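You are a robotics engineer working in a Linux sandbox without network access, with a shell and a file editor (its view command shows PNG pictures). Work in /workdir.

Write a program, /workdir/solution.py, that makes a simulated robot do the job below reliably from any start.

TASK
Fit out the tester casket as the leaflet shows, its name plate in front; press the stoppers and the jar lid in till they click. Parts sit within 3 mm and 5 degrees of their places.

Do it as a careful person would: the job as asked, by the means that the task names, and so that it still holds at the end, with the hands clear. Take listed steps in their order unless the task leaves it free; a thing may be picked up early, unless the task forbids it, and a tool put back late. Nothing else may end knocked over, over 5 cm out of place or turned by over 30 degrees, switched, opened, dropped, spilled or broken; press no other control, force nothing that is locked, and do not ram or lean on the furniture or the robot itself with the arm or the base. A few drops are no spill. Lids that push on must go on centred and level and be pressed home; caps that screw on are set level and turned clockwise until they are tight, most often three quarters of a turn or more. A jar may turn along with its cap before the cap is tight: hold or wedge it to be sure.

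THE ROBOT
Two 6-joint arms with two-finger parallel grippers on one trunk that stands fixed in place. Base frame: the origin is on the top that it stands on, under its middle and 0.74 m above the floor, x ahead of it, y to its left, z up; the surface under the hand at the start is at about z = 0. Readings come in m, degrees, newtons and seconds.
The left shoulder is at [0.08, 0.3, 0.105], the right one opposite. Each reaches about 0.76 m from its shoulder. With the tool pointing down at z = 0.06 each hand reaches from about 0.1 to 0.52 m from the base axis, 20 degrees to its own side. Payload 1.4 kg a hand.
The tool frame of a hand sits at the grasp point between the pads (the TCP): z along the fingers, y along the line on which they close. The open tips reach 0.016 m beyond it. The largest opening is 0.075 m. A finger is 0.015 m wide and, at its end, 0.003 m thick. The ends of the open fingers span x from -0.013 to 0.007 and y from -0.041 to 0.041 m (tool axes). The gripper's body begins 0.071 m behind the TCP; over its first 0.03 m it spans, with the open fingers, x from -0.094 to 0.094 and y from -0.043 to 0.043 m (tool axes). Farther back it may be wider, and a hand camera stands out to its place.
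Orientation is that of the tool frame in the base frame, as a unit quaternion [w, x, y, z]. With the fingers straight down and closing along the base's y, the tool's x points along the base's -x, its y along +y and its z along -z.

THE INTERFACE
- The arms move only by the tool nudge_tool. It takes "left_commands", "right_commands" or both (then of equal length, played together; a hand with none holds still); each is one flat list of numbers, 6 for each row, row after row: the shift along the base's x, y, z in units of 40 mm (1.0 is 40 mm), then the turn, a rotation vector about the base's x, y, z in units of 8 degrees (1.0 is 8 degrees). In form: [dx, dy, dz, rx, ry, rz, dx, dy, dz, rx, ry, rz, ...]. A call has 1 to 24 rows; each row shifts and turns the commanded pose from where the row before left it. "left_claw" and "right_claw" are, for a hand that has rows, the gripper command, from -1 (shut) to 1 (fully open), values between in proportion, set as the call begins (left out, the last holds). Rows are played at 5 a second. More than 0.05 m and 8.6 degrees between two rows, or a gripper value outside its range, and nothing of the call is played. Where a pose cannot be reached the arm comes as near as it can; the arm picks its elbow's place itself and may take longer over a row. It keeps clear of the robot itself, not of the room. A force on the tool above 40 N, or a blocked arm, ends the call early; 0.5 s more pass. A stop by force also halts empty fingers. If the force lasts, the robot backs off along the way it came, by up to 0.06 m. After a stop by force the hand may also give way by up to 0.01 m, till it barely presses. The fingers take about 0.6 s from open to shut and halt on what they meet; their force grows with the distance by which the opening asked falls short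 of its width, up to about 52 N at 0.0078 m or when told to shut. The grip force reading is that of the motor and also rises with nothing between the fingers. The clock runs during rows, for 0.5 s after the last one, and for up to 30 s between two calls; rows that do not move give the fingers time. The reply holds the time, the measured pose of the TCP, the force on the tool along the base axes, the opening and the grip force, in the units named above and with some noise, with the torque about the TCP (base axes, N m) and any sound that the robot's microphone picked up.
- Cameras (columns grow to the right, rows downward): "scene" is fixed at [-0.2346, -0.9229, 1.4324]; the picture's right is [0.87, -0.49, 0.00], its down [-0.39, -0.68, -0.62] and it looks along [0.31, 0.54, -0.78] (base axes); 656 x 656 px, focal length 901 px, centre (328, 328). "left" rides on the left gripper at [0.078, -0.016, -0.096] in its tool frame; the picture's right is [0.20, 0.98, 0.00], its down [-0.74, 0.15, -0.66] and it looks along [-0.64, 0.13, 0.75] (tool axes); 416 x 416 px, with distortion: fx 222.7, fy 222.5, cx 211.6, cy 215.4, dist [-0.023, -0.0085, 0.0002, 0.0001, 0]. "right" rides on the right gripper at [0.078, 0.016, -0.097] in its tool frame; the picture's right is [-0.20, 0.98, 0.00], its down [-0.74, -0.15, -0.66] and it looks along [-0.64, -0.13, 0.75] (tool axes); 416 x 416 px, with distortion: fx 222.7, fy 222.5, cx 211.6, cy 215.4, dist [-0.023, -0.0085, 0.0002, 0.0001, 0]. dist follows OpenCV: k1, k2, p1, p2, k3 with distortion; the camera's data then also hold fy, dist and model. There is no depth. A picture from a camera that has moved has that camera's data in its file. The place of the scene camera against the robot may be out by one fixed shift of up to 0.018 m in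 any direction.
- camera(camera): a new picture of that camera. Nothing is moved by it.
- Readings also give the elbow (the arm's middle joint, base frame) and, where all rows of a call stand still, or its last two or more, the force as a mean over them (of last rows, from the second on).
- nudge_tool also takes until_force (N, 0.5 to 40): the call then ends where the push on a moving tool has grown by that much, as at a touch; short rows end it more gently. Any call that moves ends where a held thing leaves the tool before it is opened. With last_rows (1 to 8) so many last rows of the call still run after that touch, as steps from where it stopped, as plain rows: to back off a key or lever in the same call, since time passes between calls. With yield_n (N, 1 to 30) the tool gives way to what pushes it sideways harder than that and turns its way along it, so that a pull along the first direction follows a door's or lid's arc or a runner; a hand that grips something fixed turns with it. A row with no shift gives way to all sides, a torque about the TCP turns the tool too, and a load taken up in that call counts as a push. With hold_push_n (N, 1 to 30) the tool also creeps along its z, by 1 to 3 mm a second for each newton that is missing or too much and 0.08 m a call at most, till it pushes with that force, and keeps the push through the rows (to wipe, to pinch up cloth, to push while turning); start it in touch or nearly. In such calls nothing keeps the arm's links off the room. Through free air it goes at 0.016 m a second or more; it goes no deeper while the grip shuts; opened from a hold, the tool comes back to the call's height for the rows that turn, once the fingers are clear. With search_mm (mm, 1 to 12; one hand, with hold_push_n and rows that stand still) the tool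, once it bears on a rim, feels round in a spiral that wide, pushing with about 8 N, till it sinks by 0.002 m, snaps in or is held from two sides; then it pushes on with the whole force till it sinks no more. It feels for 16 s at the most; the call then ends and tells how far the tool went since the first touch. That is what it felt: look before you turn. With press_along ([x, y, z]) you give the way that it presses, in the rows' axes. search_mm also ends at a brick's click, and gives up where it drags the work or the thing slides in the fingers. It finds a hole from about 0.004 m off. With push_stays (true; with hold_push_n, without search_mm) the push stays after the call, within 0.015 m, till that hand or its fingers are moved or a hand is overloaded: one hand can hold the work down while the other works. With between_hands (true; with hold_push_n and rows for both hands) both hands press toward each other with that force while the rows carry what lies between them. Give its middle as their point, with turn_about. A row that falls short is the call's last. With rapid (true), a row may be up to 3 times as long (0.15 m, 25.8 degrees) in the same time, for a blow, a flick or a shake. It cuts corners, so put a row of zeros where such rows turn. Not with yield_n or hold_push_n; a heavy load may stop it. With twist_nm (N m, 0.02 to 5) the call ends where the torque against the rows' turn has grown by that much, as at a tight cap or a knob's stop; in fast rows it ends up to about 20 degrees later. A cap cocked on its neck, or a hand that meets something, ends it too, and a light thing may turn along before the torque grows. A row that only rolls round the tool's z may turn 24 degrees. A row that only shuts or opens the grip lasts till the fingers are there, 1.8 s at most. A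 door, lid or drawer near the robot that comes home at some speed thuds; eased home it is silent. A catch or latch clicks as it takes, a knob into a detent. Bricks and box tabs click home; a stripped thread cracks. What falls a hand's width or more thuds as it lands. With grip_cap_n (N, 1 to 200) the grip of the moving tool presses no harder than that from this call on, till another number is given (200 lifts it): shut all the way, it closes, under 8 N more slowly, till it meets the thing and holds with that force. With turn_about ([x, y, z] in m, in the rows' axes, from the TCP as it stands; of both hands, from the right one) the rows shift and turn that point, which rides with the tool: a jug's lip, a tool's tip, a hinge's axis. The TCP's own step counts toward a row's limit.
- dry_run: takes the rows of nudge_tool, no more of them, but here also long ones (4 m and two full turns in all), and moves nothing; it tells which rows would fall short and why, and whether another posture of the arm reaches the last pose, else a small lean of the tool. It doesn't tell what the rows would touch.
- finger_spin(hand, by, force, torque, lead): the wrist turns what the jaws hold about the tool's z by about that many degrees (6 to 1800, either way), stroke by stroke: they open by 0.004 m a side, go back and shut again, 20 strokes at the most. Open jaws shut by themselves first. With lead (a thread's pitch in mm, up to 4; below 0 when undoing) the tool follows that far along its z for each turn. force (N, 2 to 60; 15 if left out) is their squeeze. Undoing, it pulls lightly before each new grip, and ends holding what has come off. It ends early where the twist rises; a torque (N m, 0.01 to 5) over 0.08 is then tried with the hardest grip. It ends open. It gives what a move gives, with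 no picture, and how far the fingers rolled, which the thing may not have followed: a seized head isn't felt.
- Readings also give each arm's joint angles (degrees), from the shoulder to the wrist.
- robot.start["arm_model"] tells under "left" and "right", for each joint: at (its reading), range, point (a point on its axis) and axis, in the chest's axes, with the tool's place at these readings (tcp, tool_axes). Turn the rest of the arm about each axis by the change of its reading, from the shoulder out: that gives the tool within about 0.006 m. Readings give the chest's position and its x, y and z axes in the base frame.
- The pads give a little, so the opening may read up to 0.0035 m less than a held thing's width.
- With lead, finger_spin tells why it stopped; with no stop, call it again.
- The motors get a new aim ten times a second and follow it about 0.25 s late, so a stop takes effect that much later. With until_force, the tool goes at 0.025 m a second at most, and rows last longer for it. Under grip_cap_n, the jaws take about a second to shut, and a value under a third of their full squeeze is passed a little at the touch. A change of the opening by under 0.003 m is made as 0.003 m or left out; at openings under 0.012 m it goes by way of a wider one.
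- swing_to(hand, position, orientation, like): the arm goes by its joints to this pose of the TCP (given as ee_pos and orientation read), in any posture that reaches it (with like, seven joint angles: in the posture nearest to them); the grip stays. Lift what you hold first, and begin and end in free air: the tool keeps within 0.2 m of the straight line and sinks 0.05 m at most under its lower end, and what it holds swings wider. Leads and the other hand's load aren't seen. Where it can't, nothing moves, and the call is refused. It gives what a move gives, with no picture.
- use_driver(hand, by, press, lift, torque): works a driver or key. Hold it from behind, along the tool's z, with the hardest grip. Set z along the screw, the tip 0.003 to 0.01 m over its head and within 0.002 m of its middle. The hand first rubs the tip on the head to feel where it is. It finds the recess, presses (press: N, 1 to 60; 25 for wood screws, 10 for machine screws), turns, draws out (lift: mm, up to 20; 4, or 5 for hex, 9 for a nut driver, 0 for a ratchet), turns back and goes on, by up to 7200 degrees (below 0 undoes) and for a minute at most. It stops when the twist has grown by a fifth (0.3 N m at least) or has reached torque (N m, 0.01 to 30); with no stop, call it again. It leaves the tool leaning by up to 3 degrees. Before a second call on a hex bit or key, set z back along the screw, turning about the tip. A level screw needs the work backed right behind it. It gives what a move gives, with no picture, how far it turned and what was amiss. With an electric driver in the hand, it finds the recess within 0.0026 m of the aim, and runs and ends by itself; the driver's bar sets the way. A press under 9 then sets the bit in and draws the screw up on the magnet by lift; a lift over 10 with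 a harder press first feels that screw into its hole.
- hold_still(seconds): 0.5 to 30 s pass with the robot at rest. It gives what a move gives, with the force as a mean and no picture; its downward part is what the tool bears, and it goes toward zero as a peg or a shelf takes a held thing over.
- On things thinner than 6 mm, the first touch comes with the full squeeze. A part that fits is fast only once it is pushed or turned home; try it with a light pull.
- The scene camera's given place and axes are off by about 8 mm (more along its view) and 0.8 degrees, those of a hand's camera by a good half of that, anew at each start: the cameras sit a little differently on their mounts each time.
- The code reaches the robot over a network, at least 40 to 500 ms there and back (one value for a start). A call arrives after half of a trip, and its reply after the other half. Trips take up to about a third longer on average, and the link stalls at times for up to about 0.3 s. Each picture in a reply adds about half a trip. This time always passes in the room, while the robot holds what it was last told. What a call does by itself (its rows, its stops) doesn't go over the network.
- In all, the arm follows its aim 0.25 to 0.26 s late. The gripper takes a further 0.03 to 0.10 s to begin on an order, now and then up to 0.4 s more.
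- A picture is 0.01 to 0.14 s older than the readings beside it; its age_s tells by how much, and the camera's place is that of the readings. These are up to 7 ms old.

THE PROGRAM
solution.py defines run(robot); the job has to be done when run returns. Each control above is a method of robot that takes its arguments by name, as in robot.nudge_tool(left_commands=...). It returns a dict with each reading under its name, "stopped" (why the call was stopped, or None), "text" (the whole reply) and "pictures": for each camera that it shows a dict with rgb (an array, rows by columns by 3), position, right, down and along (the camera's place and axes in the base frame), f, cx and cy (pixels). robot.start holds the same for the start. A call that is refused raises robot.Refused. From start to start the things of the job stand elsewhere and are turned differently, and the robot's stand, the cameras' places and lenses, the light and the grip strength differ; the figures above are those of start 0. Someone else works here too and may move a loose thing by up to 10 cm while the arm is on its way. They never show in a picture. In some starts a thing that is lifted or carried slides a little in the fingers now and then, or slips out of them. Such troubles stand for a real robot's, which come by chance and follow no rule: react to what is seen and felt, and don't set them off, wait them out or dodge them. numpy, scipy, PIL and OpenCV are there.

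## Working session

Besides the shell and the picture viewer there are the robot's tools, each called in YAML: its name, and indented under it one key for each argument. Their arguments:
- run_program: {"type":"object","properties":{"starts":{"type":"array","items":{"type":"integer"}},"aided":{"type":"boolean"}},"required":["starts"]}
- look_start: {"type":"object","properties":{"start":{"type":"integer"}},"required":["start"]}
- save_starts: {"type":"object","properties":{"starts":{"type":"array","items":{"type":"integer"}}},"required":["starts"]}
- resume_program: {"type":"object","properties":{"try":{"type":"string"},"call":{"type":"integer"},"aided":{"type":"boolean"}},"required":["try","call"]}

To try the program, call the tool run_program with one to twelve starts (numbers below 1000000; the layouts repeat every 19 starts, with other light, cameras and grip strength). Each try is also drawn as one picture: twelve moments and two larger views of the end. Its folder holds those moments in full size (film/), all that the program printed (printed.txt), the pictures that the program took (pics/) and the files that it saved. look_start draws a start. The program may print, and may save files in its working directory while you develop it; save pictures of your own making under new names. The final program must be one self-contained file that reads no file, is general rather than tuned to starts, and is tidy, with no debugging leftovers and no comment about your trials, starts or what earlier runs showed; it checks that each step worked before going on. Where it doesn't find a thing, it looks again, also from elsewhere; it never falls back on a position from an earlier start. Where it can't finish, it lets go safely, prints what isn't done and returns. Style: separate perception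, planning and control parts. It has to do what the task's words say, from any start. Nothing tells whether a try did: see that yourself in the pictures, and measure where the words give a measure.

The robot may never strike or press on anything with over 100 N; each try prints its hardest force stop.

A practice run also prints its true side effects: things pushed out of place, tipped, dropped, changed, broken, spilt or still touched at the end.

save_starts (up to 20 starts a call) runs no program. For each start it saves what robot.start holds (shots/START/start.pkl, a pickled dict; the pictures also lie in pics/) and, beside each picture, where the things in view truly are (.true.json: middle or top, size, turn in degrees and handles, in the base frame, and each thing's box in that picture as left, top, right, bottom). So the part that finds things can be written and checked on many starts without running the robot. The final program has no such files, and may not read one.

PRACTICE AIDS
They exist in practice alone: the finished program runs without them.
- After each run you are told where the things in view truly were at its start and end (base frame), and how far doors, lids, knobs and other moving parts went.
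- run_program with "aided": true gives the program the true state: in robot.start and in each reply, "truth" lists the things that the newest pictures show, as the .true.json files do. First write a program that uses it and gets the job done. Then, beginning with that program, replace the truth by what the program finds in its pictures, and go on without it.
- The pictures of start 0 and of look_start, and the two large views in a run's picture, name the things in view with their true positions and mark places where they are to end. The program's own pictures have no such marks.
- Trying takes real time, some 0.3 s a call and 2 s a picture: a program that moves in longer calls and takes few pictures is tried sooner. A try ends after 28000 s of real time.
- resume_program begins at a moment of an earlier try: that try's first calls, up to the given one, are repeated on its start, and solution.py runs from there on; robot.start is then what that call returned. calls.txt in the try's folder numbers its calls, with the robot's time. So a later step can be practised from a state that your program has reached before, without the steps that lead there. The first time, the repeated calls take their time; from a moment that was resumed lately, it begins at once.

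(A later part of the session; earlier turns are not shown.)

```bash
cd /workdir && cat src/e_bench.py src/f_find.py
```

```text
# ======================================================================================
# Perception: measuring a thing whose place is roughly known
# ======================================================================================

UPRIGHT = np.eye(4)
IN_DIVIDER_RACK = at(0, 0, 7)
IN_STOPPER_RACK = at(0, 0, 9)
LYING_STOPPER = at(0, 0, 9) @ turn("y", -90) @ at(0, 0, -18)


def flattened(frame):
    return on_table(frame[0, 3], frame[1, 3], heading(frame[:3, 0]))


@dataclass(eq=False)
class Thing:
    """Something on the table. Its stance is its pose against its spot on the table's plane."""

    name: str
    shape: Shape
    pose: np.ndarray = None  # None while it has not been found
    stance: np.ndarray = field(default_factory=lambda: UPRIGHT)
    place: np.ndarray = None  # its pose against the casket, once it is in there

    @property
    def spot(self):
        return flattened(self.pose @ invert(self.stance))

    @property
    def middle(self):
        return apply(self.pose, self.shape.middle)


def in_front(view, thing, others):
    """Those of the others that may stand between the camera and the thing."""
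    way, result = thing.middle - view.eye, []
    for other in others:
        share = np.clip((other.middle - view.eye) @ way / (way @ way), 0, 1)
        miss = np.linalg.norm(other.middle - view.eye - share * way)
        if other is not thing and miss < other.shape.radius + thing.shape.radius:
            result.append(other)
    return result


def unhidden(view, points, others):
    """Which of the points lie in the clear part of the picture, with none of the others before them."""
    seen = view.lookup(view.clear, view.project(points))
    for other in others:
        local = invert(other.pose)
        seen[seen] = ~crossed(other.shape.blocks, apply(local, view.eye), apply(local, points[seen]), -0.5 * MM)
    return seen


def model_of(view, thing, others):
    """A function from the thing's pose to its edge points that can be seen in the view."""
    others = in_front(view, thing, others)

    def model(pose):
        edges = thing.shape.edges(apply(invert(pose), view.eye))
        return edges[unhidden(view, apply(pose, edges[:, :3]), others)]

    return model


def measure(view, thing, others, slack=3.0, twist=3.0):
    """Fit a thing at rest that may be some mm (slack) and degrees (twist) from where it is believed."""
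    doubt = carried(spread(slack, slack, 0.8, 0.3, 0.3, twist), invert(thing.stance))
    return locate(view, model_of(view, thing, others), thing.spot @ thing.stance, doubt)
# ======================================================================================
# Perception: finding the things
# ======================================================================================

# Ranges of hue, saturation and value, in a picture that is balanced on the table's colour.
TABLE_COLOUR = np.array([1.08, 1.05, 0.87])
PAINTS = {
    "red": ((-14, 11), (0.5, 2), (0.35, 9)), "green": ((100, 175), (0.2, 2), (0.2, 9)),
    "blue": ((200, 246), (0.25, 2), (0.2, 9)), "purple": ((250, 305), (0.18, 2), (0.2, 9)),
    "yellow": ((37, 62), (0.58, 2), (0.45, 9)), "white": ((-180, 400), (-1, 0.125), (0.62, 9)),
    "gold": ((38, 64), (0.4, 2), (0.45, 9)), "copper": ((14, 33), (0.48, 2), (0.35, 9)),
    "dark": ((-180, 400), (-1, 2), (-1, 0.47)), "rosewood": ((-25, 21), (0.25, 0.75), (0.1, 1.3)),
    "wood": ((22, 42), (0.33, 0.7), (0.25, 9)),
}
COLOURS = ("red", "green", "blue", "purple", "yellow", "white")
GRID = 3 * MM
TABLE_GRID = np.stack(np.meshgrid(np.arange(-0.07, 0.72, GRID), np.arange(-0.63, 0.63, GRID), indexing="ij"), -1)


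@dataclass
class Sign:
    """How a thing shows from above: flat patches of paint (None is the colour in its name)."""

    stance: np.ndarray
    patches: list
    yaws: np.ndarray = (0,)  # the turns of the patches to try
    twist: float = 1.0  # how far its true turn may be from theirs


SIGNS = {
    CASKET: [Sign(UPRIGHT, [("rosewood", block(93, 51, 30, 30))], np.arange(0, 180, 5), 4)],
    LEAFLET: [Sign(UPRIGHT, [("white", block(25, 212, 5, 5, x=25))], np.arange(-20, 21, 2), 2)],
    DIVIDER_RACK: [Sign(UPRIGHT, [("wood", block(104, 60, 18, 18))], np.arange(0, 180, 4), 3)],
    STOPPER_RACK: [Sign(UPRIGHT, [("wood", block(126, 19, 18, 18))], np.arange(0, 180, 3), 2)],
    DECANTER: [Sign(UPRIGHT, [(None, drum(17, 30, 30))], twist=25)],
    JAR: [Sign(UPRIGHT, [("dark", drum(14, 54, 54))])],
    FUNNEL: [Sign(UPRIGHT, [("copper", drum(15, 6, 6))])],
    LID: [Sign(UPRIGHT, [("white", drum(16, 10, 10))])],
    STOPPER: [Sign(LYING_STOPPER, [("gold", block(10, 7, 10, 10, x=-3, rounding=5)),
                                   ("white", block(4, 4, 10, 10, x=12))], np.arange(0, 360, 15), 10)],
}


def table_colour(views):
    points = np.c_[TABLE_GRID[40:190:3, 15:-15:3].reshape(-1, 2), np.zeros(50 * 130)]
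    colours = np.vstack([view.lookup(view.smooth, view.project(points[unhidden(view, points, ())])) for view in views])
    greys = colours.mean(1, keepdims=True) + 1
    return np.median(colours / greys, 0) * np.median(greys)


def painted(view, paint):
    """How well each pixel has the paint."""
    balanced = (view.smooth / view.table_colour * TABLE_COLOUR).astype(np.float32)
    hue, saturation, value = cv2.split(cv2.cvtColor(balanced, cv2.COLOR_RGB2HSV))
    match = np.ones_like(hue)
    for level, (low, high), soft in zip((wrap(hue - 145) + 145, saturation, value), PAINTS[paint], (4, 0.05, 0.1)):
        match *= np.clip(0.5 + np.minimum(level - low, high - level) / soft, 0, 1)
    return match


def paint_share(views, points, paint, others):
    """The share of the paint where the views show the points, and in how many views that is."""
    seen = [view.lookup(painted(view, paint), view.project(points[unhidden(view, points, others)])) for view in views]
    count = sum(map(len, seen))
    return sum(map(np.sum, seen)) / max(count, 1), count / len(points)


def paint_map(views, paint, level, others):
    """For each cell of the table's grid at a level, the share of the views in which it has the paint."""
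    points = np.c_[TABLE_GRID.reshape(-1, 2), np.full(TABLE_GRID.size // 2, level)]
    total, weights = np.zeros(len(points)), np.full(len(points), 1e-3)
    for view in views:
        free = view.clear.copy()
        for other in others:
            free &= ~view.outline(apply(other.pose, other.shape.corners), 1)
        cells = np.flatnonzero(unit(points - view.eye) @ view.pose[:3, 2] > 0.6)
        pixels = view.project(points[cells])
        weight = view.lookup(free, pixels) * unit(view.eye - points[cells])[:, 2] ** 3
        total[cells] += weight * view.lookup(painted(view, paint), pixels)
        weights[cells] += weight
    return (total / (weights + 0.03)).reshape(TABLE_GRID.shape[:2]).astype(np.float32)


def likely_spots(views, thing, sign, others, count):
    """The spots where the sign's patches fit best, with none of their paint round them."""
    scores = np.zeros((len(sign.yaws),) + TABLE_GRID.shape[:2], np.float32)
    for paint, patch in sign.patches:
        shares = paint_map(views, paint or thing.name.split()[0], patch[2], others)
        reach = int((np.linalg.norm(np.abs(patch[:2]) + patch[3:5]) + 0.016) / GRID)
        cells = np.stack(np.mgrid[-reach:reach + 1, -reach:reach + 1, :1], -1)[:, :, 0] * GRID + patch[2] * UP
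        for score, yaw in zip(scores, sign.yaws):
            away = Shape([patch]).distance(apply(turn("z", -yaw), cells))
            inside, around = away < 1e-6, (away > 5 * MM) & (away < 14 * MM)
            score += cv2.filter2D(shares, -1, inside / inside.sum() - around / around.sum()) / len(sign.patches)
    best = scores.max(0)
    peaks = np.argwhere((best == ndimage.maximum_filter(best, 9)) & (best > 0.1))
    peaks = sorted(map(tuple, peaks), key=lambda peak: -best[peak])[:count]
    return [(best[peak], on_table(*TABLE_GRID[peak], sign.yaws[scores[:, peak[0], peak[1]].argmax()])) for peak in peaks]


def confirm(views, thing, others, twist):
    """Fit the thing in the views that show most of it; gives the share of its edges that they bear out."""

    def worth(view):
        shown = unhidden(view, apply(thing.pose, thing.shape.skin), in_front(view, thing, others)).mean()
        return shown**2 * np.sqrt(abs(unit(view.eye - thing.middle)[2])) / np.linalg.norm(view.eye - thing.middle)

    ranked = sorted(((worth(view), index) for index, view in enumerate(views)), reverse=True)
    supports, slack = [], 6.0
    for value, index in ranked[:3]:
        if value > max(0.3 * ranked[0][0], 0.1):
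            fit = measure(views[index], thing, others, slack, twist)
            supports.append(fit.support * min(1.0, fit.count / 25))
            if supports[-1] > 0.5 and slack > 2.5:
                thing.pose, slack, twist = flattened(fit.pose @ invert(thing.stance)) @ thing.stance, 2.5, min(twist, 4)
    return (max(supports) + np.mean(supports)) / 2 if supports else 0.0


def overlaps(thing, others):
    points = apply(thing.pose, 0.8 * thing.shape.skin + 0.2 * thing.shape.middle)
    points = points[points[:, 2] > 21 * MM] if thing.stance is IN_STOPPER_RACK or thing.stance is IN_DIVIDER_RACK else points
    return any(other.shape.distance(apply(invert(other.pose), points)).min() < -0.5 * MM for other in others)


def guesses(views, thing, others, count, hints):
    """Poses worth a closer look: score by colour, pose, stance, and doubt about the turn."""
    for sign in SIGNS.get(thing.shape, ()):
        for score, spot in likely_spots(views, thing, sign, others, count):
            yield score, spot @ sign.stance, sign.stance, sign.twist
    for spot, stance, paint in hints:
        share, _ = paint_share(views, apply(spot @ stance, thing.shape.middle[None] + 7 * MM * UP), paint, others)
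        yield share, spot @ stance, stance, 2.0


def find(views, missing, others, hints=()):
    """Look for things that are all alike, and give the best places found to as many of them as there are."""
    found = []
    for score, pose, stance, twist in guesses(views, missing[0], others, 2 * len(missing) + 2, hints):
        guess = Thing(missing[0].name, missing[0].shape, pose, stance)
        support = confirm(views, guess, others, twist) if score > 0.25 else 0.0
        note("find", guess.name, guess.spot[:2, 3], heading(guess.spot[:3, 0]), score, support) if score > 0.4 else 0  # DEV
        if support > 0.55 and score + 1.5 * support > 1.42:
            found.append((score + 1.5 * support, guess))
    missing, others = list(missing), list(others)
    for _, guess in sorted(found, key=lambda entry: -entry[0]):
        if missing and not overlaps(guess, others):
            others.append(missing.pop(0))
            others[-1].pose, others[-1].stance = guess.pose, guess.stance


def plate_evidence(views, casket, others):
    """Above 0 if the name plate is on the casket's -y side, as its frame has it; below 0 if on the other."""
    evidence = 0.0
    for side in (1, -1):
        points = apply(casket.pose, [(x * MM, -side * 51.5 * MM, z * MM) for x in range(-36, 37, 4) for z in (12, 20, 28)])
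        facing = [view for view in views if unit(view.eye - points.mean(0)) @ casket.pose[:3, 1] * side < -0.25]
        share, count = paint_share(facing, points, "gold", [other for other in others if other is not casket])
        note("plate", side, share, count)  # DEV
        evidence += side * (min(share, 0.4) - 0.2) / 0.2 * min(count, 1.0)
    return evidence


class Bench:
    """All that is known of the things on the table."""

    RACK_SLOTS = {LONG_DIVIDER: [at(0, 48, 0)], SHORT_DIVIDER: [at(-52, 0, 0), at(52, 0, 0), at(0, -48, 0)]}
    RACK_HOLES = [at(x, 0, 0) for x in range(-105, 106, 42)]

    def __init__(self):
        self.casket, self.leaflet = Thing("casket", CASKET), Thing("leaflet", LEAFLET)
        self.divider_rack, self.stopper_rack = Thing("divider rack", DIVIDER_RACK), Thing("stopper rack", STOPPER_RACK)
        self.fixtures = [self.leaflet, self.divider_rack, self.stopper_rack]
        self.parts = ([Thing("long divider", LONG_DIVIDER)] + [Thing("short divider", SHORT_DIVIDER) for _ in range(3)]
                      + [Thing(f"{colour} decanter", DECANTER) for colour in COLOURS]
                      + [Thing("jar", JAR), Thing("funnel", FUNNEL), Thing("lid", LID)]
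                      + [Thing("stopper", STOPPER) for _ in range(6)])
        self.stands = [Thing("pole", POLE, np.eye(4))] + [Thing("arm's foot", ARM_FOOT, on_table(*base[:2]))
                                                          for base in ARM_BASES.values()]

    @property
    def things(self):
        return [self.casket] + self.fixtures + self.parts

    @property
    def known(self):
        return [thing for thing in self.things if thing.pose is not None]

    def besides(self, thing):
        return [other for other in self.known if other is not thing]

    def loose(self, name=None):
        return [part for part in self.parts if part.place is None and name in (None, part.name)]

    def fitted(self, name):
        return next((part for part in self.parts if part.place is not None and part.name == name), None)

    def move_casket(self, pose):
        self.casket.pose = pose
        for part in self.parts:
            if part.place is not None:
                part.pose = pose @ part.place

    def find(self, views, wanted):
        """Look in the views for those of the wanted things that have no place."""
        for name, alike in itertools.groupby([thing for thing in wanted if thing.pose is None], lambda thing: thing.name):
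            alike = list(alike)
            find(views, alike, self.known + self.stands, self._hints(alike[0].shape))
            if alike[0] is self.divider_rack and self.divider_rack.pose is not None:
                self._turn_rack(views)

    def _hints(self, shape):
        if shape is STOPPER and self.stopper_rack.pose is not None:
            return [(self.stopper_rack.pose @ hole, IN_STOPPER_RACK, "gold") for hole in self.RACK_HOLES]
        if shape in self.RACK_SLOTS and self.divider_rack.pose is not None:
            return [(self.divider_rack.pose @ slot, IN_DIVIDER_RACK, "wood") for slot in self.RACK_SLOTS[shape]]
        return ()

    def _turn_rack(self, views):
        """The rack alone looks the same both ways round; the long divider tells which way it stands."""

        def support(pose):
            guess = Thing("", LONG_DIVIDER, pose @ self.RACK_SLOTS[LONG_DIVIDER][0] @ IN_DIVIDER_RACK, IN_DIVIDER_RACK)
            return confirm(views, guess, self.known, 1.0)

        note("rack", [support(self.divider_rack.pose @ turn("z", yaw)) for yaw in (0, 180)])  # DEV
        self.divider_rack.pose = max((self.divider_rack.pose @ turn("z", yaw) for yaw in (0, 180)), key=support)
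```

```bash
cd /workdir && cat src/g_plan.py src/h_grasp.py
```

```text
# ======================================================================================
# Planning: clearances and paths
# ======================================================================================


class Trouble(Exception):
    """A step did not work out."""


class Stuck(Trouble):
    """There is no plan for a step as things stand."""


def gaps(points, radii, things):
    """For each set of balls (sets by balls by 3), the least gap to the table or a thing."""
    flat, sizes = points.reshape(-1, 3), np.tile(radii, len(points))
    gap = flat[:, 2] - np.where(sizes > 0, sizes, -6 * MM)
    for thing in things:
        middle, reach = thing.middle, thing.shape.radius + 0.03
        near = np.flatnonzero(np.abs(flat[:, 0] - middle[0]) < reach + sizes)
        near = near[np.linalg.norm(flat[near] - middle, axis=1) < reach + sizes[near]]
        gap[near] = np.minimum(gap[near], thing.shape.distance(apply(invert(thing.pose), flat[near])) - sizes[near])
    return np.minimum(gap.reshape(len(points), len(radii)).min(1), 0.03)


@dataclass
class Load:
    """A held thing in the tool's frame: points on its skin, and its axis that has to stay near upright."""

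    points: np.ndarray = field(default_factory=lambda: np.zeros((0, 3)))
    up: np.ndarray = None

    @classmethod
    def of(cls, thing, grip):
        """The load of a thing in whose frame the tool has the pose grip."""
        return cls(apply(invert(grip), thing.shape.skin), grip[2, :3] if thing.shape in (CASKET, JAR) else None)


NO_LOAD = Load()


class Reach:
    """What one arm can do among the things, without moving it."""

    def __init__(self, side, calibration):
        self.side, self.calibration, self.linkage = side, calibration, calibration.linkages[side]

    def angles(self, tools):
        return self.calibration.angles(self.side, tools)

    def tools(self, angles):
        return self.calibration.tool(Posture(self.side, angles))

    def clearance(self, angles, opening, things, load=NO_LOAD):
        """The least gap of the hand, the arm and its load in each posture."""
        tools, (upper, fore, wrist, _) = self.tools(angles), self.linkage.links(angles)
        lens = self.calibration.mount(self.side)[:3, 3] + [0.006, 0, -0.008]
        skin = np.vstack([both_fingers(FINGER_SKIN, opening), load.points])
        balls = np.vstack([HAND_BALLS, np.r_[lens, 0.021]])
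        hand = apply(tools, balls[:, :3])
        forearm = np.stack([wrist[:, :3, 3] + share * (fore - wrist)[:, :3, 3] for share in (0, 0.25, 0.5)], 1)
        gap = gaps(np.concatenate([apply(tools, skin), hand, forearm], 1),
                   np.r_[np.zeros(len(skin)), balls[:, 3], 0.045, 0.04, 0.04], things)
        own = apply(invert(upper), hand)
        own[..., 2] -= np.clip(own[..., 2], 0, self.linkage.UPPER)
        return np.minimum(gap, (np.linalg.norm(own, axis=-1) - balls[:, 3] - 0.046).min(1))

    def risk(self, tools, opening, things, load=NO_LOAD, least=2 * MM):
        """A cost for each row of tool poses that the hand has to pass; infinite where it cannot."""
        angles = self.angles(tools)
        margin = self.linkage.margin(angles).min(1)
        good = np.flatnonzero(margin > 2.5)
        cost = np.full(len(tools), np.inf)
        if len(good):
            gap = self.clearance(angles[good].reshape(-1, 6), opening, things, load).reshape(len(good), -1).min(1)
            cost[good] = np.where(gap > least, 2 * np.exp(-gap / 0.005), np.inf) + 1.5 * np.exp(-margin[good] / 5)
        return cost

    def vantages(self, target, distances, opening, things, load=NO_LOAD):
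        """Postures that put the target in the clear part of the picture, and the camera's places in them."""
        pitch, side, roll = np.meshgrid((-55, -40, -25, -10, 5, 20), (-30, -15, 0, 15, 30), np.arange(-100, 101, 25))
        turns = turn("z", heading(target - self.linkage.base)) @ turn("y", pitch) @ turn("x", side) @ turn("z", roll)
        turns, mount = (turns @ FINGERS_DOWN).reshape(-1, 4, 4), self.calibration.mount(self.side)
        tools = np.vstack([shift(target) @ turns @ shift(-apply(mount, distance * unit(np.array([0, -0.38, 1]))))
                           for distance in distances])
        tools = tools[self.risk(tools[:, None], opening, things, load, least=0.016) < 0.7]
        return self.angles(tools), apply(tools, mount[:3, 3])

    def _vias(self, start, goal):
        """Postures over both ends and over the way between them, with the hand's pitch kept as far as may be."""
        random = np.random.default_rng(0)
        lifts = np.array([(6, 0), (12, 4), (20, 10), (30, 22), (18, -6), (35, 10), (45, 35)])
        lifts = np.vstack([lifts, lifts, random.uniform((2, -10), (45, 35), (70, 2))])
        shares = np.r_[np.zeros(7), np.ones(7), random.choice([0, 0, 0.5, 1, 1], 70)]
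        vias = start + shares[:, None] * (goal - start) + lifts @ [[0, -1, 0, 1, 0, 0], [0, 0, 1, -1, 0, 0]]
        vias[14:] += random.normal(size=(70, 6)) * [20, 0, 0, 4, 8, 20]
        hubs = [(swing, *bend, *wrist) for swing in np.linspace(start[0], goal[0], 3) for wrist in (start[4:], goal[4:])
                for bend in ((0, 100, 78), (-12, 105, 65), (15, 80, 75), (0, 90, 55))]
        return np.clip(np.vstack([vias, hubs]), self.linkage.LOW + 3, self.linkage.HIGH - 3)

    def route(self, start, goal, opening, things, load=NO_LOAD):
        """Corners in joint space of a way that keeps clear of the things."""
        ends = self.tools(np.array([start, goal]))[:, :3, 3]
        room = self.clearance(np.array([start, goal]), opening, things, load)

        def shortfall(path):
            tools = self.tools(path)
            away = np.linalg.norm(tools[:, None, :3, 3] - ends, axis=-1)
            wanted = np.minimum(0.016, (room - 0.3 * np.abs(room) - MM + 0.25 * away).min(1))
            tipped = -1 if load.up is None else 0.1 * (np.cos(22 * DEG) - tools[:, 2, :3] @ load.up)
            return np.maximum(wanted - self.clearance(path, opening, things, load), tipped)

        vias = self._vias(start, goal)
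        corners = np.vstack([start, goal, vias[shortfall(vias) <= 0]])
        costs = 10 + np.linalg.norm((corners[:, None] - corners) * [1, 1, 1, 0.6, 0.6, 0.4], axis=-1)
        checked = set()
        while len(checked) < 400:
            lengths, previous = dijkstra(costs, indices=1, return_predecessors=True)
            if np.isinf(lengths[0]):
                break
            way = [0]
            while way[-1] != 1:
                way.append(previous[way[-1]])
            leg = next((leg for leg in zip(way, way[1:]) if leg not in checked), None)
            if leg is None:
                return corners[way[1:]]
            first, last = corners[list(leg)]
            short = shortfall(np.linspace(first, last, int(np.abs(last - first).max() / 1.5) + 2)).max()
            if short > 0:
                costs[leg] = costs[leg[::-1]] = costs[leg] + (3e4 * short if short < 0.007 else np.inf)
            checked |= {leg, leg[::-1]}
        raise Trouble(f"no clear way for the {self.side} arm")
# ======================================================================================
# Planning: grasps, places and transfers
# ======================================================================================

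RISE = 28 * MM  # how far above its grasp the hand looks at a part, and lifts it


@dataclass
class Grasp:
    """A way to hold a part."""

    pinch: np.ndarray  # the tool's axes at the point between the pads, in the part's frame
    bite: float  # how far that point is from the fingertips
    cost: float

    @property
    def tool(self):
        return self.pinch @ shift(-1 * MM, 0, self.bite - 16 * MM)


def grasps(frame, bite, tilts, yaws=(0,), cost=0.0):
    """Grasps from above the frame, with the camera on its -x side; a tilt lowers the camera."""
    return [Grasp(frame @ turn("z", yaw) @ turn("y", -tilt) @ FINGERS_DOWN, bite * MM, cost)
            for yaw in yaws for tilt in tilts]


@dataclass
class Handling:
    """How a kind of part is held and put down."""

    grasps: list
    width: float  # between the pads, in mm
    period: float  # the turn about its z after which it is the same again
    weight: float = 0.0  # newtons
    rest: np.ndarray = field(default_factory=lambda: UPRIGHT)  # its stance when put aside
    rest_yaws: tuple = (0,)

    @property
    def twins(self):
        return turn("z", np.arange(0, 360, self.period))


TILTS = (-15, 0, 15, 30, 42)
HANDLING = {
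    CASKET: Handling([grasp for side in (1, -1) for grasp in grasps(at(87.5 * side, 0, 30), 9, (0, 15, 30), (90, 270), 0.5)
                      + [grasp for x in (-21, 0, 21) for grasp in grasps(at(x, 45.5 * side, 30), 9, (0, 15, 30), (0, 180))]],
                     11, 360, 6.0, rest_yaws=range(0, 360, 45)),
    LONG_DIVIDER: Handling(grasps(at(-21, 0, 23), 7, (-10, 0, 15, 30)), 4, 180, rest_yaws=()),
    SHORT_DIVIDER: Handling(grasps(at(-22, 0, 24), 6, (-10, 0, 15, 30)) + grasps(at(18, 0, 24), 6, (0, 15, 30), cost=0.5),
                            4, 180, rest_yaws=()),
    DECANTER: Handling(grasps(at(0, 0, 56), 5, TILTS, range(0, 90, 15)), 18.6, 90, 0.7),
    JAR: Handling(grasps(at(0, 0, 47), 7, TILTS), 35.4, 15, 0.5),
    FUNNEL: Handling(grasps(at(0, 0, 45), 7, TILTS), 6.3, 15),
    LID: Handling(grasps(at(0, 0, 20), 5, TILTS[:-1]), 12, 15),
    STOPPER: Handling(grasps(at(0, 0, 18), 4.5, (-120, -105, -90, -75, -60, -45, -15, 0, 15, 75, 90, 105, 120)), 17.6, 15,
                      rest=LYING_STOPPER, rest_yaws=range(0, 360, 20)),
}


@dataclass
class Move:
    """One carry of a thing by one hand."""

    cost: float
    side: str
    thing: Thing
    grasp: Grasp
    opening: float
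    start: np.ndarray
    end: np.ndarray
    rise: float  # how far above its end the thing is brought first
    final: bool  # whether the end is its goal, or a stop on the table


class Planner:
    """Chooses hand, grasp and, where one carry will not do, a stop on the table."""

    CASKET_SPOT = np.array([0.21, 0.0])
    STOP_COST = 1.5

    def __init__(self, calibration, bench):
        self.bench, self.reaches = bench, {side: Reach(side, calibration) for side in SIDES}
        self.reserved = []

    def obstacles(self, side, leaving_out=None, wary=False):
        """What the arm has to keep clear of; wary adds all the room where an unseen part may be."""
        other = next(name for name in SIDES if name != side)
        rooms = [(ROUND_POLE, UPRIGHT), (BACK_WALL, UPRIGHT), (ROUND_PARKED_ARM, on_table(*ARM_BASES[other][:2], 55 * SIDES[other]))]
        rooms += [(ROUND_FOOT, on_table(*base[:2])) for base in ARM_BASES.values()]
        rooms += [(OVER_TABLE, UPRIGHT)] * wary + [(BEFORE_LEAFLET, UPRIGHT)] * (self.bench.leaflet.pose is None)
        return self.bench.besides(leaving_out) + [Thing("", *room) for room in rooms]

    def casket_spot(self):
        """Where the casket is to stand, in reach of both hands with its plate to the robot, and the parts in the way."""
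        options = []
        for dx, dy in itertools.product((0, 0.01, 0.02, 0.035, -0.01), np.arange(-0.06, 0.061, 0.01)):
            spot = Thing("", CASKET, on_table(*(self.CASKET_SPOT + [dx, dy]), -90))
            blocking = [thing for thing in self.bench.besides(self.bench.casket) if footprint_gap(thing, spot) < 0.014]
            cost = np.hypot(2 * dx, dy) + sum(0.02 if thing.shape in HANDLING else 1 for thing in blocking)
            options.append((cost, len(options), spot, blocking))
        _, _, spot, blocking = min(options)
        self.reserved = [spot]
        return spot.pose, [thing for thing in blocking if thing.shape in HANDLING]

    def _costs(self, side, thing, poses, rise, spare):
        """For each grasp and each pose the least cost of holding the thing there, and its twin pose for that."""
        handling = HANDLING[thing.shape]
        poses = poses[:, None] @ handling.twins
        tools = poses @ np.array([grasp.tool for grasp in handling.grasps])[:, None, None]
        tilt, lean = 180 - tilt_of(tools), np.abs(tools[..., 2, 1])
        fair = (tilt < 50) & (lean < 0.3)
        rows = np.stack([tools[fair], upwards(rise) @ tools[fair]], 1)
        costs = np.full(tilt.shape, np.inf)
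        costs[fair] = self.reaches[side].risk(rows, (handling.width + spare) * MM, self.obstacles(side, thing),
                                              least=(spare - 7) * 0.4 * MM)
        costs += 0.012 * tilt + 3 * lean
        return costs.min(2), poses[np.arange(len(poses)), costs.argmin(2)]

    def _moves(self, thing, start, ends, rise, final, spare):
        """All single carries from the start to one of the ends, by cost."""
        moves, handling = [], HANDLING[thing.shape]
        for side in SIDES:
            picks, starts = self._costs(side, thing, start[None], RISE, spare)
            if np.isfinite(picks).any():
                puts, twins = self._costs(side, thing, ends, rise, spare)
                costs = picks + puts + np.array([[grasp.cost] for grasp in handling.grasps])
                moves += [Move(costs[g, e], side, thing, handling.grasps[g], max(handling.width + spare, 13) * MM,
                               starts[g, 0], twins[g, e], rise, final) for g, e in np.argwhere(np.isfinite(costs))]
        return sorted(moves, key=lambda move: move.cost)

    def free_spots(self, thing, towards):
        """Places on the table with room round them, those that make for a short way first."""
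        cells = np.array(list(itertools.product(np.arange(0.1, 0.47, 0.015), np.arange(-0.48, 0.49, 0.015), [0.005])))
        others = self.bench.besides(thing) + self.reserved + self.bench.stands
        room = np.min([other.shape.distance(apply(invert(other.pose), cells)) for other in others], 0)
        room -= thing.shape.radius if thing.shape is CASKET else 0.022
        way = np.linalg.norm(cells - thing.middle, axis=1) + np.linalg.norm(cells - towards, axis=1)
        costs = np.where(room > 0.016, way + 0.5 * np.exp(-room / 0.03), np.inf)
        while np.isfinite(costs.min()):
            cell = cells[costs.argmin()]
            costs[np.linalg.norm(cells - cell, axis=1) < 0.05] = np.inf
            yield cell[:2]

    def _stops(self, thing, goal, rise, spare):
        """Carries to a stop on the table from which the goal (if there is one) takes one more."""
        handling, moves = HANDLING[thing.shape], []
        if not handling.rest_yaws:
            return moves
        puts = {side: 0 if goal is None else self._costs(side, thing, goal[None], rise, spare)[0] for side in SIDES}
        for tried, spot in enumerate(self.free_spots(thing, thing.middle if goal is None else goal[:3, 3])):
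            if tried > 30 or (moves and tried > 3 * min(move.cost for move in moves) - 6):
                break
            rests = np.array([on_table(*spot, yaw) for yaw in handling.rest_yaws]) @ handling.rest
            onward = np.min([(self._costs(side, thing, rests, RISE, spare)[0] + puts[side]).min(0) for side in SIDES], 0)
            for index in np.argsort(onward)[:3]:
                if np.isfinite(onward[index]):
                    for move in self._moves(thing, thing.pose, rests[index][None], RISE, False, spare)[:2]:
                        move.cost += onward[index] + self.STOP_COST + 0.03 * tried
                        moves.append(move)
        return moves

    def _passable(self, move):
        reach, tool = self.reaches[move.side], move.grasp.tool
        ends = reach.angles(np.array([upwards(RISE) @ move.start @ tool, upwards(move.rise) @ move.end @ tool]))
        try:
            reach.route(*ends, HANDLING[move.thing.shape].width * MM, self.obstacles(move.side, move.thing), Load.of(move.thing, tool))
        except Trouble:
            return False
        return True

    def plan(self, thing, goal=None, rise=RISE, eager=False):
        """The next carry on the thing's way to the goal, or just out of the way. Eager spares a stop if it can."""
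        for spare in (13, 7):
            moves = [] if goal is None else self._moves(thing, thing.pose, goal[None], rise, True, spare)
            if not moves or moves[0].cost > (6 if eager else 3):
                moves += self._stops(thing, goal, rise, spare)
            move = next(filter(self._passable, sorted(moves, key=lambda move: move.cost)[:8]), None)
            if move:
                return move
        raise Stuck(f"no way to carry the {thing.name}")


def footprint_gap(thing, other):
    """How far a thing is from another on the table's plane."""
    points = apply(thing.pose, thing.shape.skin) * [1, 1, 0] + 5 * MM * UP
    return other.shape.distance(apply(invert(other.pose), points)).min()
```

```bash
cd /workdir && cat src/m_arm.py dev/ex.py dev/dv.py dev/rec.py dev/replay.py dev/sv.py solution.py mont.py
```

```text
# ======================================================================================
# Control: one arm
# ======================================================================================


def read_tool(reply, side):
    tool = shift(reply[f"{side}_ee_pos"])
    tool[:3, :3] = Rotation.from_quat(np.roll(reply[f"{side}_orientation"], -1)).as_matrix()
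    return tool


class Arm:
    """Plays paths of the true tool as rows, leading each joint by what friction and load hold it back."""

    LAG = np.array([0.28, 0.65, 0.62, 0.45, 0.45, 0.42])
    STIFFNESS = np.array([80, 80, 80, 10, 10, 10]) * DEG  # N m a degree
    WIDEST = 0.075

    def __init__(self, robot, side, calibration, reply):
        self.robot, self.side, self.calibration, self.reply = robot, side, calibration, reply
        self.linkage = calibration.linkages[side]
        self.angles = self.linkage.inverse(read_tool(reply, side))
        self.aim = self.commanded = self.angles
        self.play = np.zeros(6)
        self.force, self.force_point = 0.0, np.zeros(3)  # the upward force that the tool is to bear, and where
        self.sounds = []
        self.table_colour = None

    def reading(self, name):
        return np.asarray(self.reply[f"{self.side}_{name}"], float)

    def _torques(self, angles):
        return self.linkage.torques(angles, self.force * UP, apply(self.linkage.forward(angles), self.force_point))

    @property
    def posture(self):
        return Posture(self.side, self.angles, self.play, self._torques(self.angles))

    @property
    def tool(self):
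        return self.calibration.tool(self.posture)

    @property
    def opening(self):
        return float(self.reading("grip_width"))

    def _moved_to(self, angles):
        self.play = np.clip(self.play + (angles - self.angles) / 0.2, -1, 1)
        self.angles = angles

    def _take(self, reply):
        self.reply = reply
        self.sounds.append(reply.get("heard") or "")
        self._moved_to(self.linkage.inverse(read_tool(reply, self.side)))

    def _rows(self, commands):
        poses = self.linkage.forward(np.vstack([self.commanded, commands]))
        turns = Rotation.from_matrix(poses[1:, :3, :3] @ np.swapaxes(poses[:-1, :3, :3], 1, 2)).as_rotvec()
        return np.c_[np.diff(poses[:, :3, 3], axis=0) / 0.04, turns / (8 * DEG)]

    def send(self, aims, rest=2, **options):
        """Command joint angles row by row, with rows of rest after them."""
        commands = np.clip(aims - self._torques(aims) / self.STIFFNESS, self.linkage.LOW + 0.5, self.linkage.HIGH - 0.5)
        commands[:, 2] = np.maximum(commands[:, 2], self.linkage.CRANK + 6)
        lengths = np.linalg.norm(self._rows(commands).reshape(-1, 2, 3), axis=-1) / [1.1, 1.0]
        starts = np.vstack([self.commanded, commands])
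        rows = np.vstack([np.linspace(start, end, int(length) + 2)[1:]
                          for start, end, length in zip(starts, commands, lengths.max(1))] + [commands[-1]] * rest)
        for first in range(0, len(rows), 24):
            part = rows[first:first + 24]
            reply = self.robot.nudge_tool(**{f"{self.side}_commands": self._rows(part).ravel().tolist()}, **options)
            fault = reply["stopped"] or next((f"{key}: {reply[key]}" for key in reply if "out of reach" in key), None)
            for aim in () if fault else part - commands[-1] + aims[-1]:
                self._moved_to(np.clip(self.angles, aim - self.LAG, aim + self.LAG))
            self._take(reply)
            self.aim, self.commanded = aims[-1], part[-1]
            if fault:
                self._take_up()
                raise Trouble(f"the {self.side} arm was stopped ({fault})")

    def _take_up(self):
        """After a call that ended elsewhere than planned, command the arm to where it is."""
        self.aim = self.commanded = self.angles
        with contextlib.suppress(self.robot.Refused):
            self._take(self.robot.swing_to(hand=self.side, position=self.reading("ee_pos").tolist(),
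                                           orientation=self.reading("orientation").tolist(),
                                           like=self.reading("joint angles").tolist()))

    def _led(self, path):
        """Aims that draw the joints along a path of joint angles."""
        lead, aims = np.clip(self.aim - self.angles, -self.LAG, self.LAG), []
        for step, angles in zip(np.diff(np.vstack([self.angles, path]), axis=0), path):
            lead = np.clip(lead + 5 * step, -self.LAG, self.LAG)
            aims.append(angles + lead)
        return np.array(aims)

    def swing(self, corners, pace=1.0):
        """Go straight by the joints from corner to corner."""
        path = [self.angles]
        for corner in corners:
            poses = self.linkage.forward(np.linspace(path[-1], corner, 11))
            steps = to_twist(invert(poses[:-1]) @ poses[1:]).reshape(-1, 2, 3)
            count = int(10 * (np.linalg.norm(steps, axis=-1) / [0.034, 6.5 * DEG]).max() / pace) + 1
            path += list(np.linspace(path[-1], corner, count + 1)[1:]) + [corner]
        self.send(self._led(np.array(path[1:])), rest=1)

    def follow(self, tools):
        """Go through true poses of the tool, one a row."""
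        plain = self.calibration.angles(self.side, tools)
        if self.linkage.margin(plain).min() < -4:
            raise Trouble(f"the {self.side} arm cannot reach there")
        plays, play = [], self.play
        for step in np.diff(np.vstack([self.angles, plain]), axis=0):
            play = np.clip(play + step / 0.4, -1, 1)
            plays.append(play)
        self.send(self._led(self.calibration.angles(self.side, tools, np.array(plays), self._torques(plain))))

    def glide(self, tool, stride=0.008):
        """Go along the straight line."""
        step = to_twist(invert(self.tool) @ tool)
        count = int(max(np.linalg.norm(step[:3]) / stride, np.linalg.norm(step[3:]) / (4 * DEG))) + 1
        self.follow(between(self.tool, tool, count))

    def settle(self, tool, point=np.zeros(3), tolerance=0.8 * MM):
        """Glide to a pose in free air, and again while a point (in the tool's frame) stays off its place."""
        for _ in range(4):
            self.glide(tool)
            if np.linalg.norm(apply(self.tool, point) - apply(tool, point)) < tolerance:
                break

    def relax(self):
        """Stop pushing on anything."""
        self.force = 0.0
        self.send(self.angles[None], rest=1)

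    def grip(self, opening):
        self.send(self.aim[None], rest=1, **{f"{self.side}_claw": 2 * opening / self.WIDEST - 1})

    def look(self):
        view = View(self.robot.camera(camera=self.side)["pictures"][self.side])
        self._moved_to(self.linkage.inverse(view.pose @ invert(self.calibration.mounts[self.side])))
        view.posture, view.table_colour = self.posture, self.table_colour
        view.pose = self.calibration.camera(view.posture)
        view.cover_hand(self.tool, self.opening)
        return view
import sys;sys.path[:0]=['/workdir','/workdir/dev']
from core import *
import vis,pickle,rec
np.set_printoptions(precision=3,suppress=True,linewidth=200)
def hand(yaw=0,pitch=0,az=None):
    az=yaw if az is None else az
    return turn('z',az)@turn('y',pitch)@turn('z',yaw-az)@FINGERS_DOWN
def truth(r,name): return [on_table(*t['centre'][:2],t['yaw']) for t in r.truth if t['name'].startswith(name)]
class X:
    def __init__(s,robot):
        s.r=r=robot
        s.L={h:Linkage([.06,.3*k,.105]) for h,k in SIDES.items()}
        a=r.hold_still(seconds=.5);mounts={}
        for h in SIDES: mounts[h]=invert(read_tool(a,h))@View(r.camera(camera=h)['pictures'][h]).pose
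        s.cal=Calibration(s.L,mounts,{h:s.L[h].inverse(read_tool(a,h)) for h in SIDES})
        s.arms={h:Arm(r,h,s.cal) for h in SIDES};s.shots=[];s.moves=[]
        s.truth0=r.start.get('truth');s.world()
    def t0(s,name): return [on_table(*t['centre'][:2],t['yaw']) for t in s.truth0 if t['name'].startswith(name)]
    def viewpose(s,h,target,dist,R,pix=(211,130)):
        m=s.cal.mount(h);d=unit(np.array([(pix[0]-211)/222.6,(pix[1]-215)/222.6,1]));p=apply(m,d*dist)
        return shift(np.asarray(target)-R[:3,:3]@p)@R
    def go(s,h,T,**kw):
        a=s.arms[h];q=s.cal.angles(h,T)
        if a.linkage.margin(q)<1: print('unreachable',T[:3,3],q);return False
        q0=a.angles.copy();st=a.swing(q,**kw);s.moves.append((h,q0,a.aim.copy(),a.angles.copy()))
        if st: print('stopped',st)
        return True
    def look(s,h,tag=''):
        a=s.arms[h];v=a.look();s.shots.append((tag,h,a.posture,v.rgb,v.focal,v.centre,v.distortion,a.opening));return v
    def mask(s,v,a):
        w=a.opening/2
        for k in(1,-1):
            P=np.array([[x,k*(w+y),z] for x,y,z in[(.007,0,.016),(-.008,0,.016),(.007,.004,.016),(-.008,.004,.016),(.033,0,-.055),(.033,.025,-.055),(-.03,0,-.055),(-.03,.025,-.055)]])
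            v.cover(apply(a.tool,P),4)
        v.clear[330:]=False
    def sight(s,h,lm,tag='casket'):
        a=s.arms[h];v=s.look(h,tag);model=model_of(v,CASKET)
        C=s.cal.place(lm);f=locate(v,model,C,s.cal.uncertainty(a.posture,lm),samples=4800,keep=8)
        g=refine(v,model,f.pose,spread(8,8,8,4,4,4))
        if g.support>.6: s.cal.observe(a.posture,lm,invert(v.pose)@g.pose,g.information)
        print(f'{g.support:.2f}/{np.linalg.norm(f.pose[:3,3]-C[:3,3])*1e3:.1f}',end=' ')
        return g
    def fingers(s,h):
        a=s.arms[h];v=s.look(h);v.clear[:]=True;E=both_fingers(FINGER_EDGES,a.opening)
        f=locate(v,lambda T:E,a.tool,s.cal.uncertainty(a.posture,None));f=refine(v,lambda T:E,f.pose,spread(3,3,3,2,2,2))
        if f.support>.7: s.cal.observe(a.posture,None,invert(v.pose)@f.pose,f.information)
        print(f'F{f.support:.2f}',end=' ')
    def calibrate(s,h,lm,n=7):
        C=s.cal.place(lm)[:3,3]+[0,0,.03];az=heading(C-s.L[h].base);R=s.R[h]
        T=np.array([s.viewpose(h,C,d,hand(az+dy,p,az)@turn('x',sd)) for dy in range(-100,101,25) for p in(-40,-25,-10,0) for sd in(-20,0,20) for d in(.18,.21)])
        T=T[(T[:,2,3]>.095)];T=T[np.isfinite(R.risk(T[:,None],.075,s.things,least=.015))];Q=R.angles(T);used=[]
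        for k in range(n):
            d=np.min([np.linalg.norm((Q-u)*[1,1,1,1,1.5,.6],axis=1) for u in used],0) if used else -np.abs(Q[:,4:]).sum(1)
            q=Q[d.argmax()];used.append(q);s.travel(h,R.tools(q))
            if k in(0,3): s.fingers(h)
            s.sight(h,lm)
        s.cal.polish();print()
    def travel(s,h,T,load=None,ignore=None,pace=1):
        a=s.arms[h];R=s.R[h];st=a.swing(R.route(a.angles,R.angles(T),a.opening,[t for t in s.things if t is not ignore],load),pace)
        if st: print('stopped',st)
    def settle(s,h,T,tol=.0008,n=3):
        a=s.arms[h]
        for i in range(n):
            e=np.linalg.norm(a.tool[:3,3]-T[:3,3])
            if e<tol: break
            a.follow(T[None])
        return np.linalg.norm(a.tool[:3,3]-T[:3,3])*1e3
    def world(s):
        SH={'tester':CASKET,'long':LONG_DIVIDER,'short':SHORT_DIVIDER,'oudh':JAR,'copper':FUNNEL,'decanter':STOPPER};s.things=[]
        for t in s.truth0:
            n=t['name'].split()[0];sh=SH.get(n,DECANTER);st=shift(0,0,.007) if 'divider' in t['name'] else LYING_STOPPER if n=='decanter' else UPRIGHT
            s.things.append(Thing(n,sh,on_table(*t['centre'][:2],t['yaw'])@st,st))
        s.things+=[Thing('rack',DIVIDER_RACK,s.t0('long')[0]@shift(0,-.048,0)),Thing('pole',CAMERA_POLE,on_table(0,0))]+[Thing('foot',ARM_FOOT,on_table(.06,.3*k)) for k in(1,-1)]
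        s.R={h:Reach(h,s.cal) for h in SIDES}
    def get(s,n,k=0): return [t for t in s.things if t.name==n][k]
    def rep(s,h,tag):
        a=s.arms[h];print(s.r.n,tag,'tool',(a.tool[:3,3]*1e3).round(1),'lag',(a.aim-a.angles).round(1),'F',a.reading('ft_force'),'w %.1f'%(a.opening*1e3),a.reading('grasp_force'),a.reply['stopped'] or '',{k:v for k,v in a.reply.items() if k not in s.r.start and 'joints allow' not in k and 'mean force' not in k} or '')
    def show(s,v,items,name,k=70,S=4):
        c=np.clip(v.project(apply(items[0][1],items[0][0].middle)),k,416-k)
        im=vis.draw(v,[(v.project(apply(T,sh.edges(apply(invert(T),v.eye))[::2,:3])),(0,255,0)) for sh,T in items],S,(c[0]-k,c[1]-k,c[0]+k,c[1]+k))[::-1,::-1]
        cv2.imwrite(f'o{s.r.n:03d}_{name}.png',np.ascontiguousarray(im[...,::-1]))
    def park(s,h): s.travel(h,shift(.2,.46*SIDES[h],.14)@hand(50*SIDES[h]))
    def save(s): pickle.dump((s.cal,s.shots,s.moves),open('x.pkl','wb'))
    def dump(s,name='state.pkl'):
        pickle.dump((s.cal,s.things,{h:(a.angles,a.aim,a.play) for h,a in s.arms.items()},s.r.n),open(name,'wb'));print('dumped at call',s.r.n)
    @classmethod
    def restore(c,r,path):
        s=c.__new__(c);s.r=r;s.cal,s.things,st,n=pickle.load(open('/workdir/runs/'+path,'rb'));s.L=s.cal.linkages;s.shots=[];s.moves=[];r.n=n
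        s.arms={h:Arm(r,h,s.cal) for h in SIDES};s.R={h:Reach(h,s.cal) for h in SIDES}
        for h,a in s.arms.items(): a.angles,a.aim,a.play=st[h]
        return s
    def tr(s,name): return ' '.join(f"{t['centre']} yaw {t['yaw']} tilt {t['tilt']} z {t['foot_top_z']}" for t in s.r.truth or [] if t['name'].startswith(name))
from ex import *
def divider(x,d,goal,us,lean=0,name='long',pre=5,first=1):
    h='right';a=x.arms[h];R=x.R[h];C=x.get('tester');half=d.shape.blocks[0,3]
    others=[t for t in x.things if t is not d]
    G=[(g,P) for u in us for g in grasps(at(u,0,23),(0,180),{0:0,15:.2,-10:.3},7,4) if g.pinch[0,0]*u>=0 for P in(goal,goal@turn('z',180))]
    c=R.risk(np.array([[d.pose@g.tool,upwards(.025)@d.pose@g.tool,upwards(.045)@C.pose@P@g.tool,upwards(.01)@C.pose@P@g.tool] for g,P in G]),.018,others)+[g.cost for g,P in G]
    g,P=G[c.argmin()];print(np.sort(c)[:4],g.pinch[:3,3],g.cost);a.grip(.018)
    x.travel(h,upwards(.025)@d.pose@g.tool);v=x.look(h);f=measure(v,d,x.things,3,2);print('seen',f.support,(f.pose-d.pose)[:3,3]*1e3);d.pose=f.pose;x.show(v,[(d.shape,d.pose)],'rack',200,2)
    a.glide(d.pose@g.tool,.008);x.settle(h,d.pose@g.tool);a.grip(0);a.send(a.aim[None]);x.rep(h,'gripped');held=g.tool@from_twist(to_twist(invert(d.pose@g.tool)@a.tool)*[1,0,1,0,1,0]);held0=held;print('held',to_twist(held@invert(g.tool))/np.repeat([MM,DEG],3))
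    a.glide(upwards(.025)@a.tool,.006);x.rep(h,'lifted')
    e=first*np.sign(g.tool[0,0]);th=12*MM/(2*half)/DEG
    def pose(d_=0,s=0,al=-1.5,yaw=0,t=th,ln=lean): return C.pose@P@shift(e*(half+al*MM),s*MM,(30-d_)*MM)@turn('z',yaw)@turn('y',e*t)@turn('x',ln)@shift(-e*half,0,0)
    def st(tag):
        p=apply(invert(C.pose@P)@a.tool@invert(held),[[e*half,0,0],[-e*half,0,0]])*1e3
        print(x.r.n,tag,'A al %.1f s %.1f d %.1f | B s %.1f d %.1f'%(e*p[0,0]-half*1e3,p[0,1],30-p[0,2],p[1,1],30-p[1,2]),'lag',(a.aim-a.angles).round(1),a.reading('ft_force'),a.reply.get('heard',''))
    def see(tag):
        nonlocal held
        v=x.look(h);d.pose=a.tool@invert(held0);fc=measure(v,C,x.things,2,1);C.pose=fc.pose;fd=locate(v,model_of(v,d.shape,[C]),d.pose,carried(spread(1.5,.5,.7,.4,.3,.5),g.pinch));held=invert(fd.pose)@a.tool;d.pose=fd.pose
        print('   see %.2f %.2f'%(fc.support,fd.support),'slip',(to_twist(held@invert(g.tool))/np.repeat([MM,DEG],3)).round(1),x.tr(name)[:75] if name=='long' else '');st(tag);x.show(v,[(d.shape,d.pose)],tag,208,2) if tag=='hover' else 0
    x.travel(h,pose(-15)@held,apply(invert(held),d.shape.skin),d);see('hover')
    a.glide(pose(-4,-2.5)@held,.004);see('low')
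    a.follow(np.array([pose(k,-2.5)@held for k in np.linspace(-3,pre,5)]));st('touch')
    for s0,s1 in((-2.5,4),(4,-4),(-4,0)):
        a.follow(np.array([pose(pre,s)@held for s in np.linspace(s0,s1,9)]));st(f'sweep{s1}')
    a.follow(np.array([pose(pre,0,al,0,th,0)@held for al in np.linspace(-1,3,4)]));st('along')
    see('A')
    Y=MM/(2*half)/DEG;tb=3*MM/(2*half)/DEG
    a.follow(np.array([pose(pre+(8-pre)*k,0,3,-3*Y*min(1,2*k),th*(1-k)+tb*k,0)@held for k in np.linspace(0,1,6)]));st('level')
    for s0,s1 in((-3,6),(6,-6),(-6,0)):
        a.follow(np.array([pose(8,0,3,Y*s,tb,0)@held for s in np.linspace(s0,s1,12)]));st(f'yaw{s1}')
    see('B')
    for d0,d1 in((8,14),(14,22),(22,33)):
        a.follow(np.array([pose(k,0,.5,0,0,0)@held for k in np.linspace(d0,d1,5)]));st(f'down{d1}')
        p=apply(invert(C.pose@P)@a.tool@invert(held),[0,0,0])*1e3
        if 30-p[2]<d1-7: break
    see('down');a.send(a.angles[None]);a.grip(.016);a.send(a.aim[None]);a.glide(upwards(.04)@a.tool,.01);d.pose=C.pose@P;v=x.look(h);x.show(v,[],'end',208,2) if 0 else None;print(x.tr(name))
import pickle,cv2,numpy as np,time
def pack(r):
    r=dict(r)
    if r.get('pictures'): r['pictures']={k:dict(p,rgb=cv2.imencode('.png',np.asarray(p['rgb']),[cv2.IMWRITE_PNG_COMPRESSION,1])[1]) for k,p in r['pictures'].items()}
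    return r
def unpack(r):
    r=dict(r)
    if r.get('pictures'): r['pictures']={k:dict(p,rgb=cv2.imdecode(p['rgb'],1)) for k,p in r['pictures'].items()}
    return r
class Rec:
    def __init__(s,robot):
        s._r=robot;s.start=robot.start;s.Refused=robot.Refused;s._f=open('rec.pkl','wb');s.n=0;s._put(('start',{},pack(robot.start)));s.truth=robot.start.get('truth');s.time=0
    def _put(s,x): pickle.dump(x,s._f);s._f.flush()
    def __getattr__(s,name):
        def call(**kw):
            r=getattr(s._r,name)(**kw);s.n+=1;s._put((name,kw,pack(r)))
            if r.get('truth'): s.truth=r['truth']
            s.time=r.get('time_s',s.time)
            return r
        return call
def load(run):
    out=[]
    with open(f'/workdir/runs/{run}/rec.pkl','rb') as f:
        while True:
            try: out.append(pickle.load(f))
            except Exception: return out
class End(BaseException): pass
class Replay:
    class Refused(Exception): pass
    def __init__(s,run,stop=None): s.log=load(run)[:stop];s.start=unpack(s.log[0][2]);s.n=0;s.truth=s.start.get('truth');s.time=0
    def __getattr__(s,name):
        def call(**kw):
            s.n+=1
            if s.n>=len(s.log): raise End('end of record')
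            if s.log[s.n][0]!=name: raise End(f'diverged at {s.n}: {name} vs {s.log[s.n][0]}')
            r=unpack(s.log[s.n][2])
            if r.get('truth'): s.truth=r['truth']
            s.time=r.get('time_s',s.time)
            return r
        return call
import sys,os,runpy,traceback;sys.path[:0]=['/workdir','/workdir/dev']
import rec
def replay(run,stop=None,prog=None):
    os.makedirs('/tmp/rp',exist_ok=True);os.chdir('/tmp/rp');os.system('rm -f /tmp/rp/*')
    rec.Rec=lambda r:r
    try: runpy.run_path(prog or f'/workdir/runs/{run}/solution.py')['run'](rec.Replay(run,stop))
    except BaseException as e:
        print('ended:',repr(e));tb=e.__traceback__;L={}
        if not isinstance(e,rec.End): traceback.print_exc(limit=-4)
        while tb: L[tb.tb_frame.f_code.co_name]=tb.tb_frame.f_locals;tb=tb.tb_next
        return L
if __name__=='__main__': replay(sys.argv[1],prog=sys.argv[2] if len(sys.argv)>2 else None)
from ex import *
def survey(run):
    cal,shots,_=pickle.load(open(f'/workdir/runs/{run}/x.pkl','rb'));V=[]
    for tag,h,post,rgb,f,c,d,op in shots:
        if tag!='survey': continue
        v=View(dict(rgb=rgb,f=f[0],fy=f[1],cx=c[0]+.5,cy=c[1]+.5,dist=d,position=[0,0,0],right=[1,0,0],down=[0,1,0],along=[0,0,1]))
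        v.pose=cal.tool(post)@cal.mount(h);v.cover_hand(cal.tool(post),op);v.side=h;v.posture=post;V.append(v)
    return V,rec.load(run)[0][2]['truth'],cal
def grid(ims,n,path,s=1):
    ims=list(ims);ims+=[ims[0]*0]*(-len(ims)%n);im=np.vstack([np.hstack(ims[i:i+n]) for i in range(0,len(ims),n)])
    cv2.imwrite(path,cv2.resize(np.ascontiguousarray(im[...,::-1]),None,fx=s,fy=s,interpolation=cv2.INTER_AREA))
if __name__=='__main__':
    V,t,_=survey(sys.argv[1]);grid([v.rgb[345::-1,::-1] for v in V],4,'/workdir/v/a.png',.9)
import sys; sys.path.insert(0,'/workdir/dev')
from ex import *
SURVEY=[(.2,.5),(.45,.5),(.55,.3),(.35,.3),(.5,.08),(.3,.05),(.1,.08),(.22,.2)]
def run(robot):
    r=rec.Rec(robot);x=X(r);C=x.get('tester');lm=x.cal.add_landmark(C.pose)
    x.things=[t for t in x.things if t.name in('pole','foot')]+[Thing('u',Shape([block(450,700,0,66,x=300),block(200,420,0,400,x=650)]),np.eye(4))]
    x.park('left')
    for h in('right','left'):
        a=x.arms[h];R=x.R[h]
        for px,py in SURVEY:
            p=np.array([px,py*SIDES[h],0.02]);Q,E=R.vantages(p,(.28,.34),.075,x.things)
            if not len(Q): print('none',p);continue
            d=np.linalg.norm(E-p,axis=1);st=np.arccos((E-p)[:,2]/d)/DEG;k=(st-100*d+.05*np.abs(Q-a.angles).max(1)).argmin()
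            x.travel(h,R.tools(Q[k]));x.look(h,'survey')
        c=C.pose[:3,3]+[0,0,.03];Q,E=R.vantages(c,(.18,.21),.075,x.things);used=[]
        for k in range(6):
            d=np.min([np.linalg.norm((Q-u)*[1,1,1,1,1.5,.6],axis=1) for u in used],0) if used else -np.abs(Q[:,4:]).sum(1)
            q=Q[d.argmax()];used.append(q);x.travel(h,R.tools(q))
            if k in(0,3): x.fingers(h)
            x.sight(h,lm)
        x.cal.polish();print(len(Q));x.park(h)
    x.save()
import sys
from PIL import Image, ImageDraw
def mont(files,out,cols=3,scale=1.0,rot=0):
    ims=[Image.open(f).convert('RGB') if isinstance(f,str) else Image.fromarray(f) for f in files]
    ims=[i.rotate(rot).resize((int(i.width*scale),int(i.height*scale)),Image.BICUBIC) for i in ims]
    w=max(i.width for i in ims);h=max(i.height for i in ims)
    rows=(len(ims)+cols-1)//cols
    W=Image.new('RGB',(w*cols,h*rows))
    for k,i in enumerate(ims):
        if isinstance(files[k],str): ImageDraw.Draw(i).text((3,3),files[k].split('/')[-1],fill=(255,255,0))
        W.paste(i,((k%cols)*w,(k//cols)*h))
    W.save(out)
if __name__=='__main__':
    mont(sys.argv[5:],sys.argv[1],int(sys.argv[2]),float(sys.argv[3]),int(sys.argv[4]))
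```

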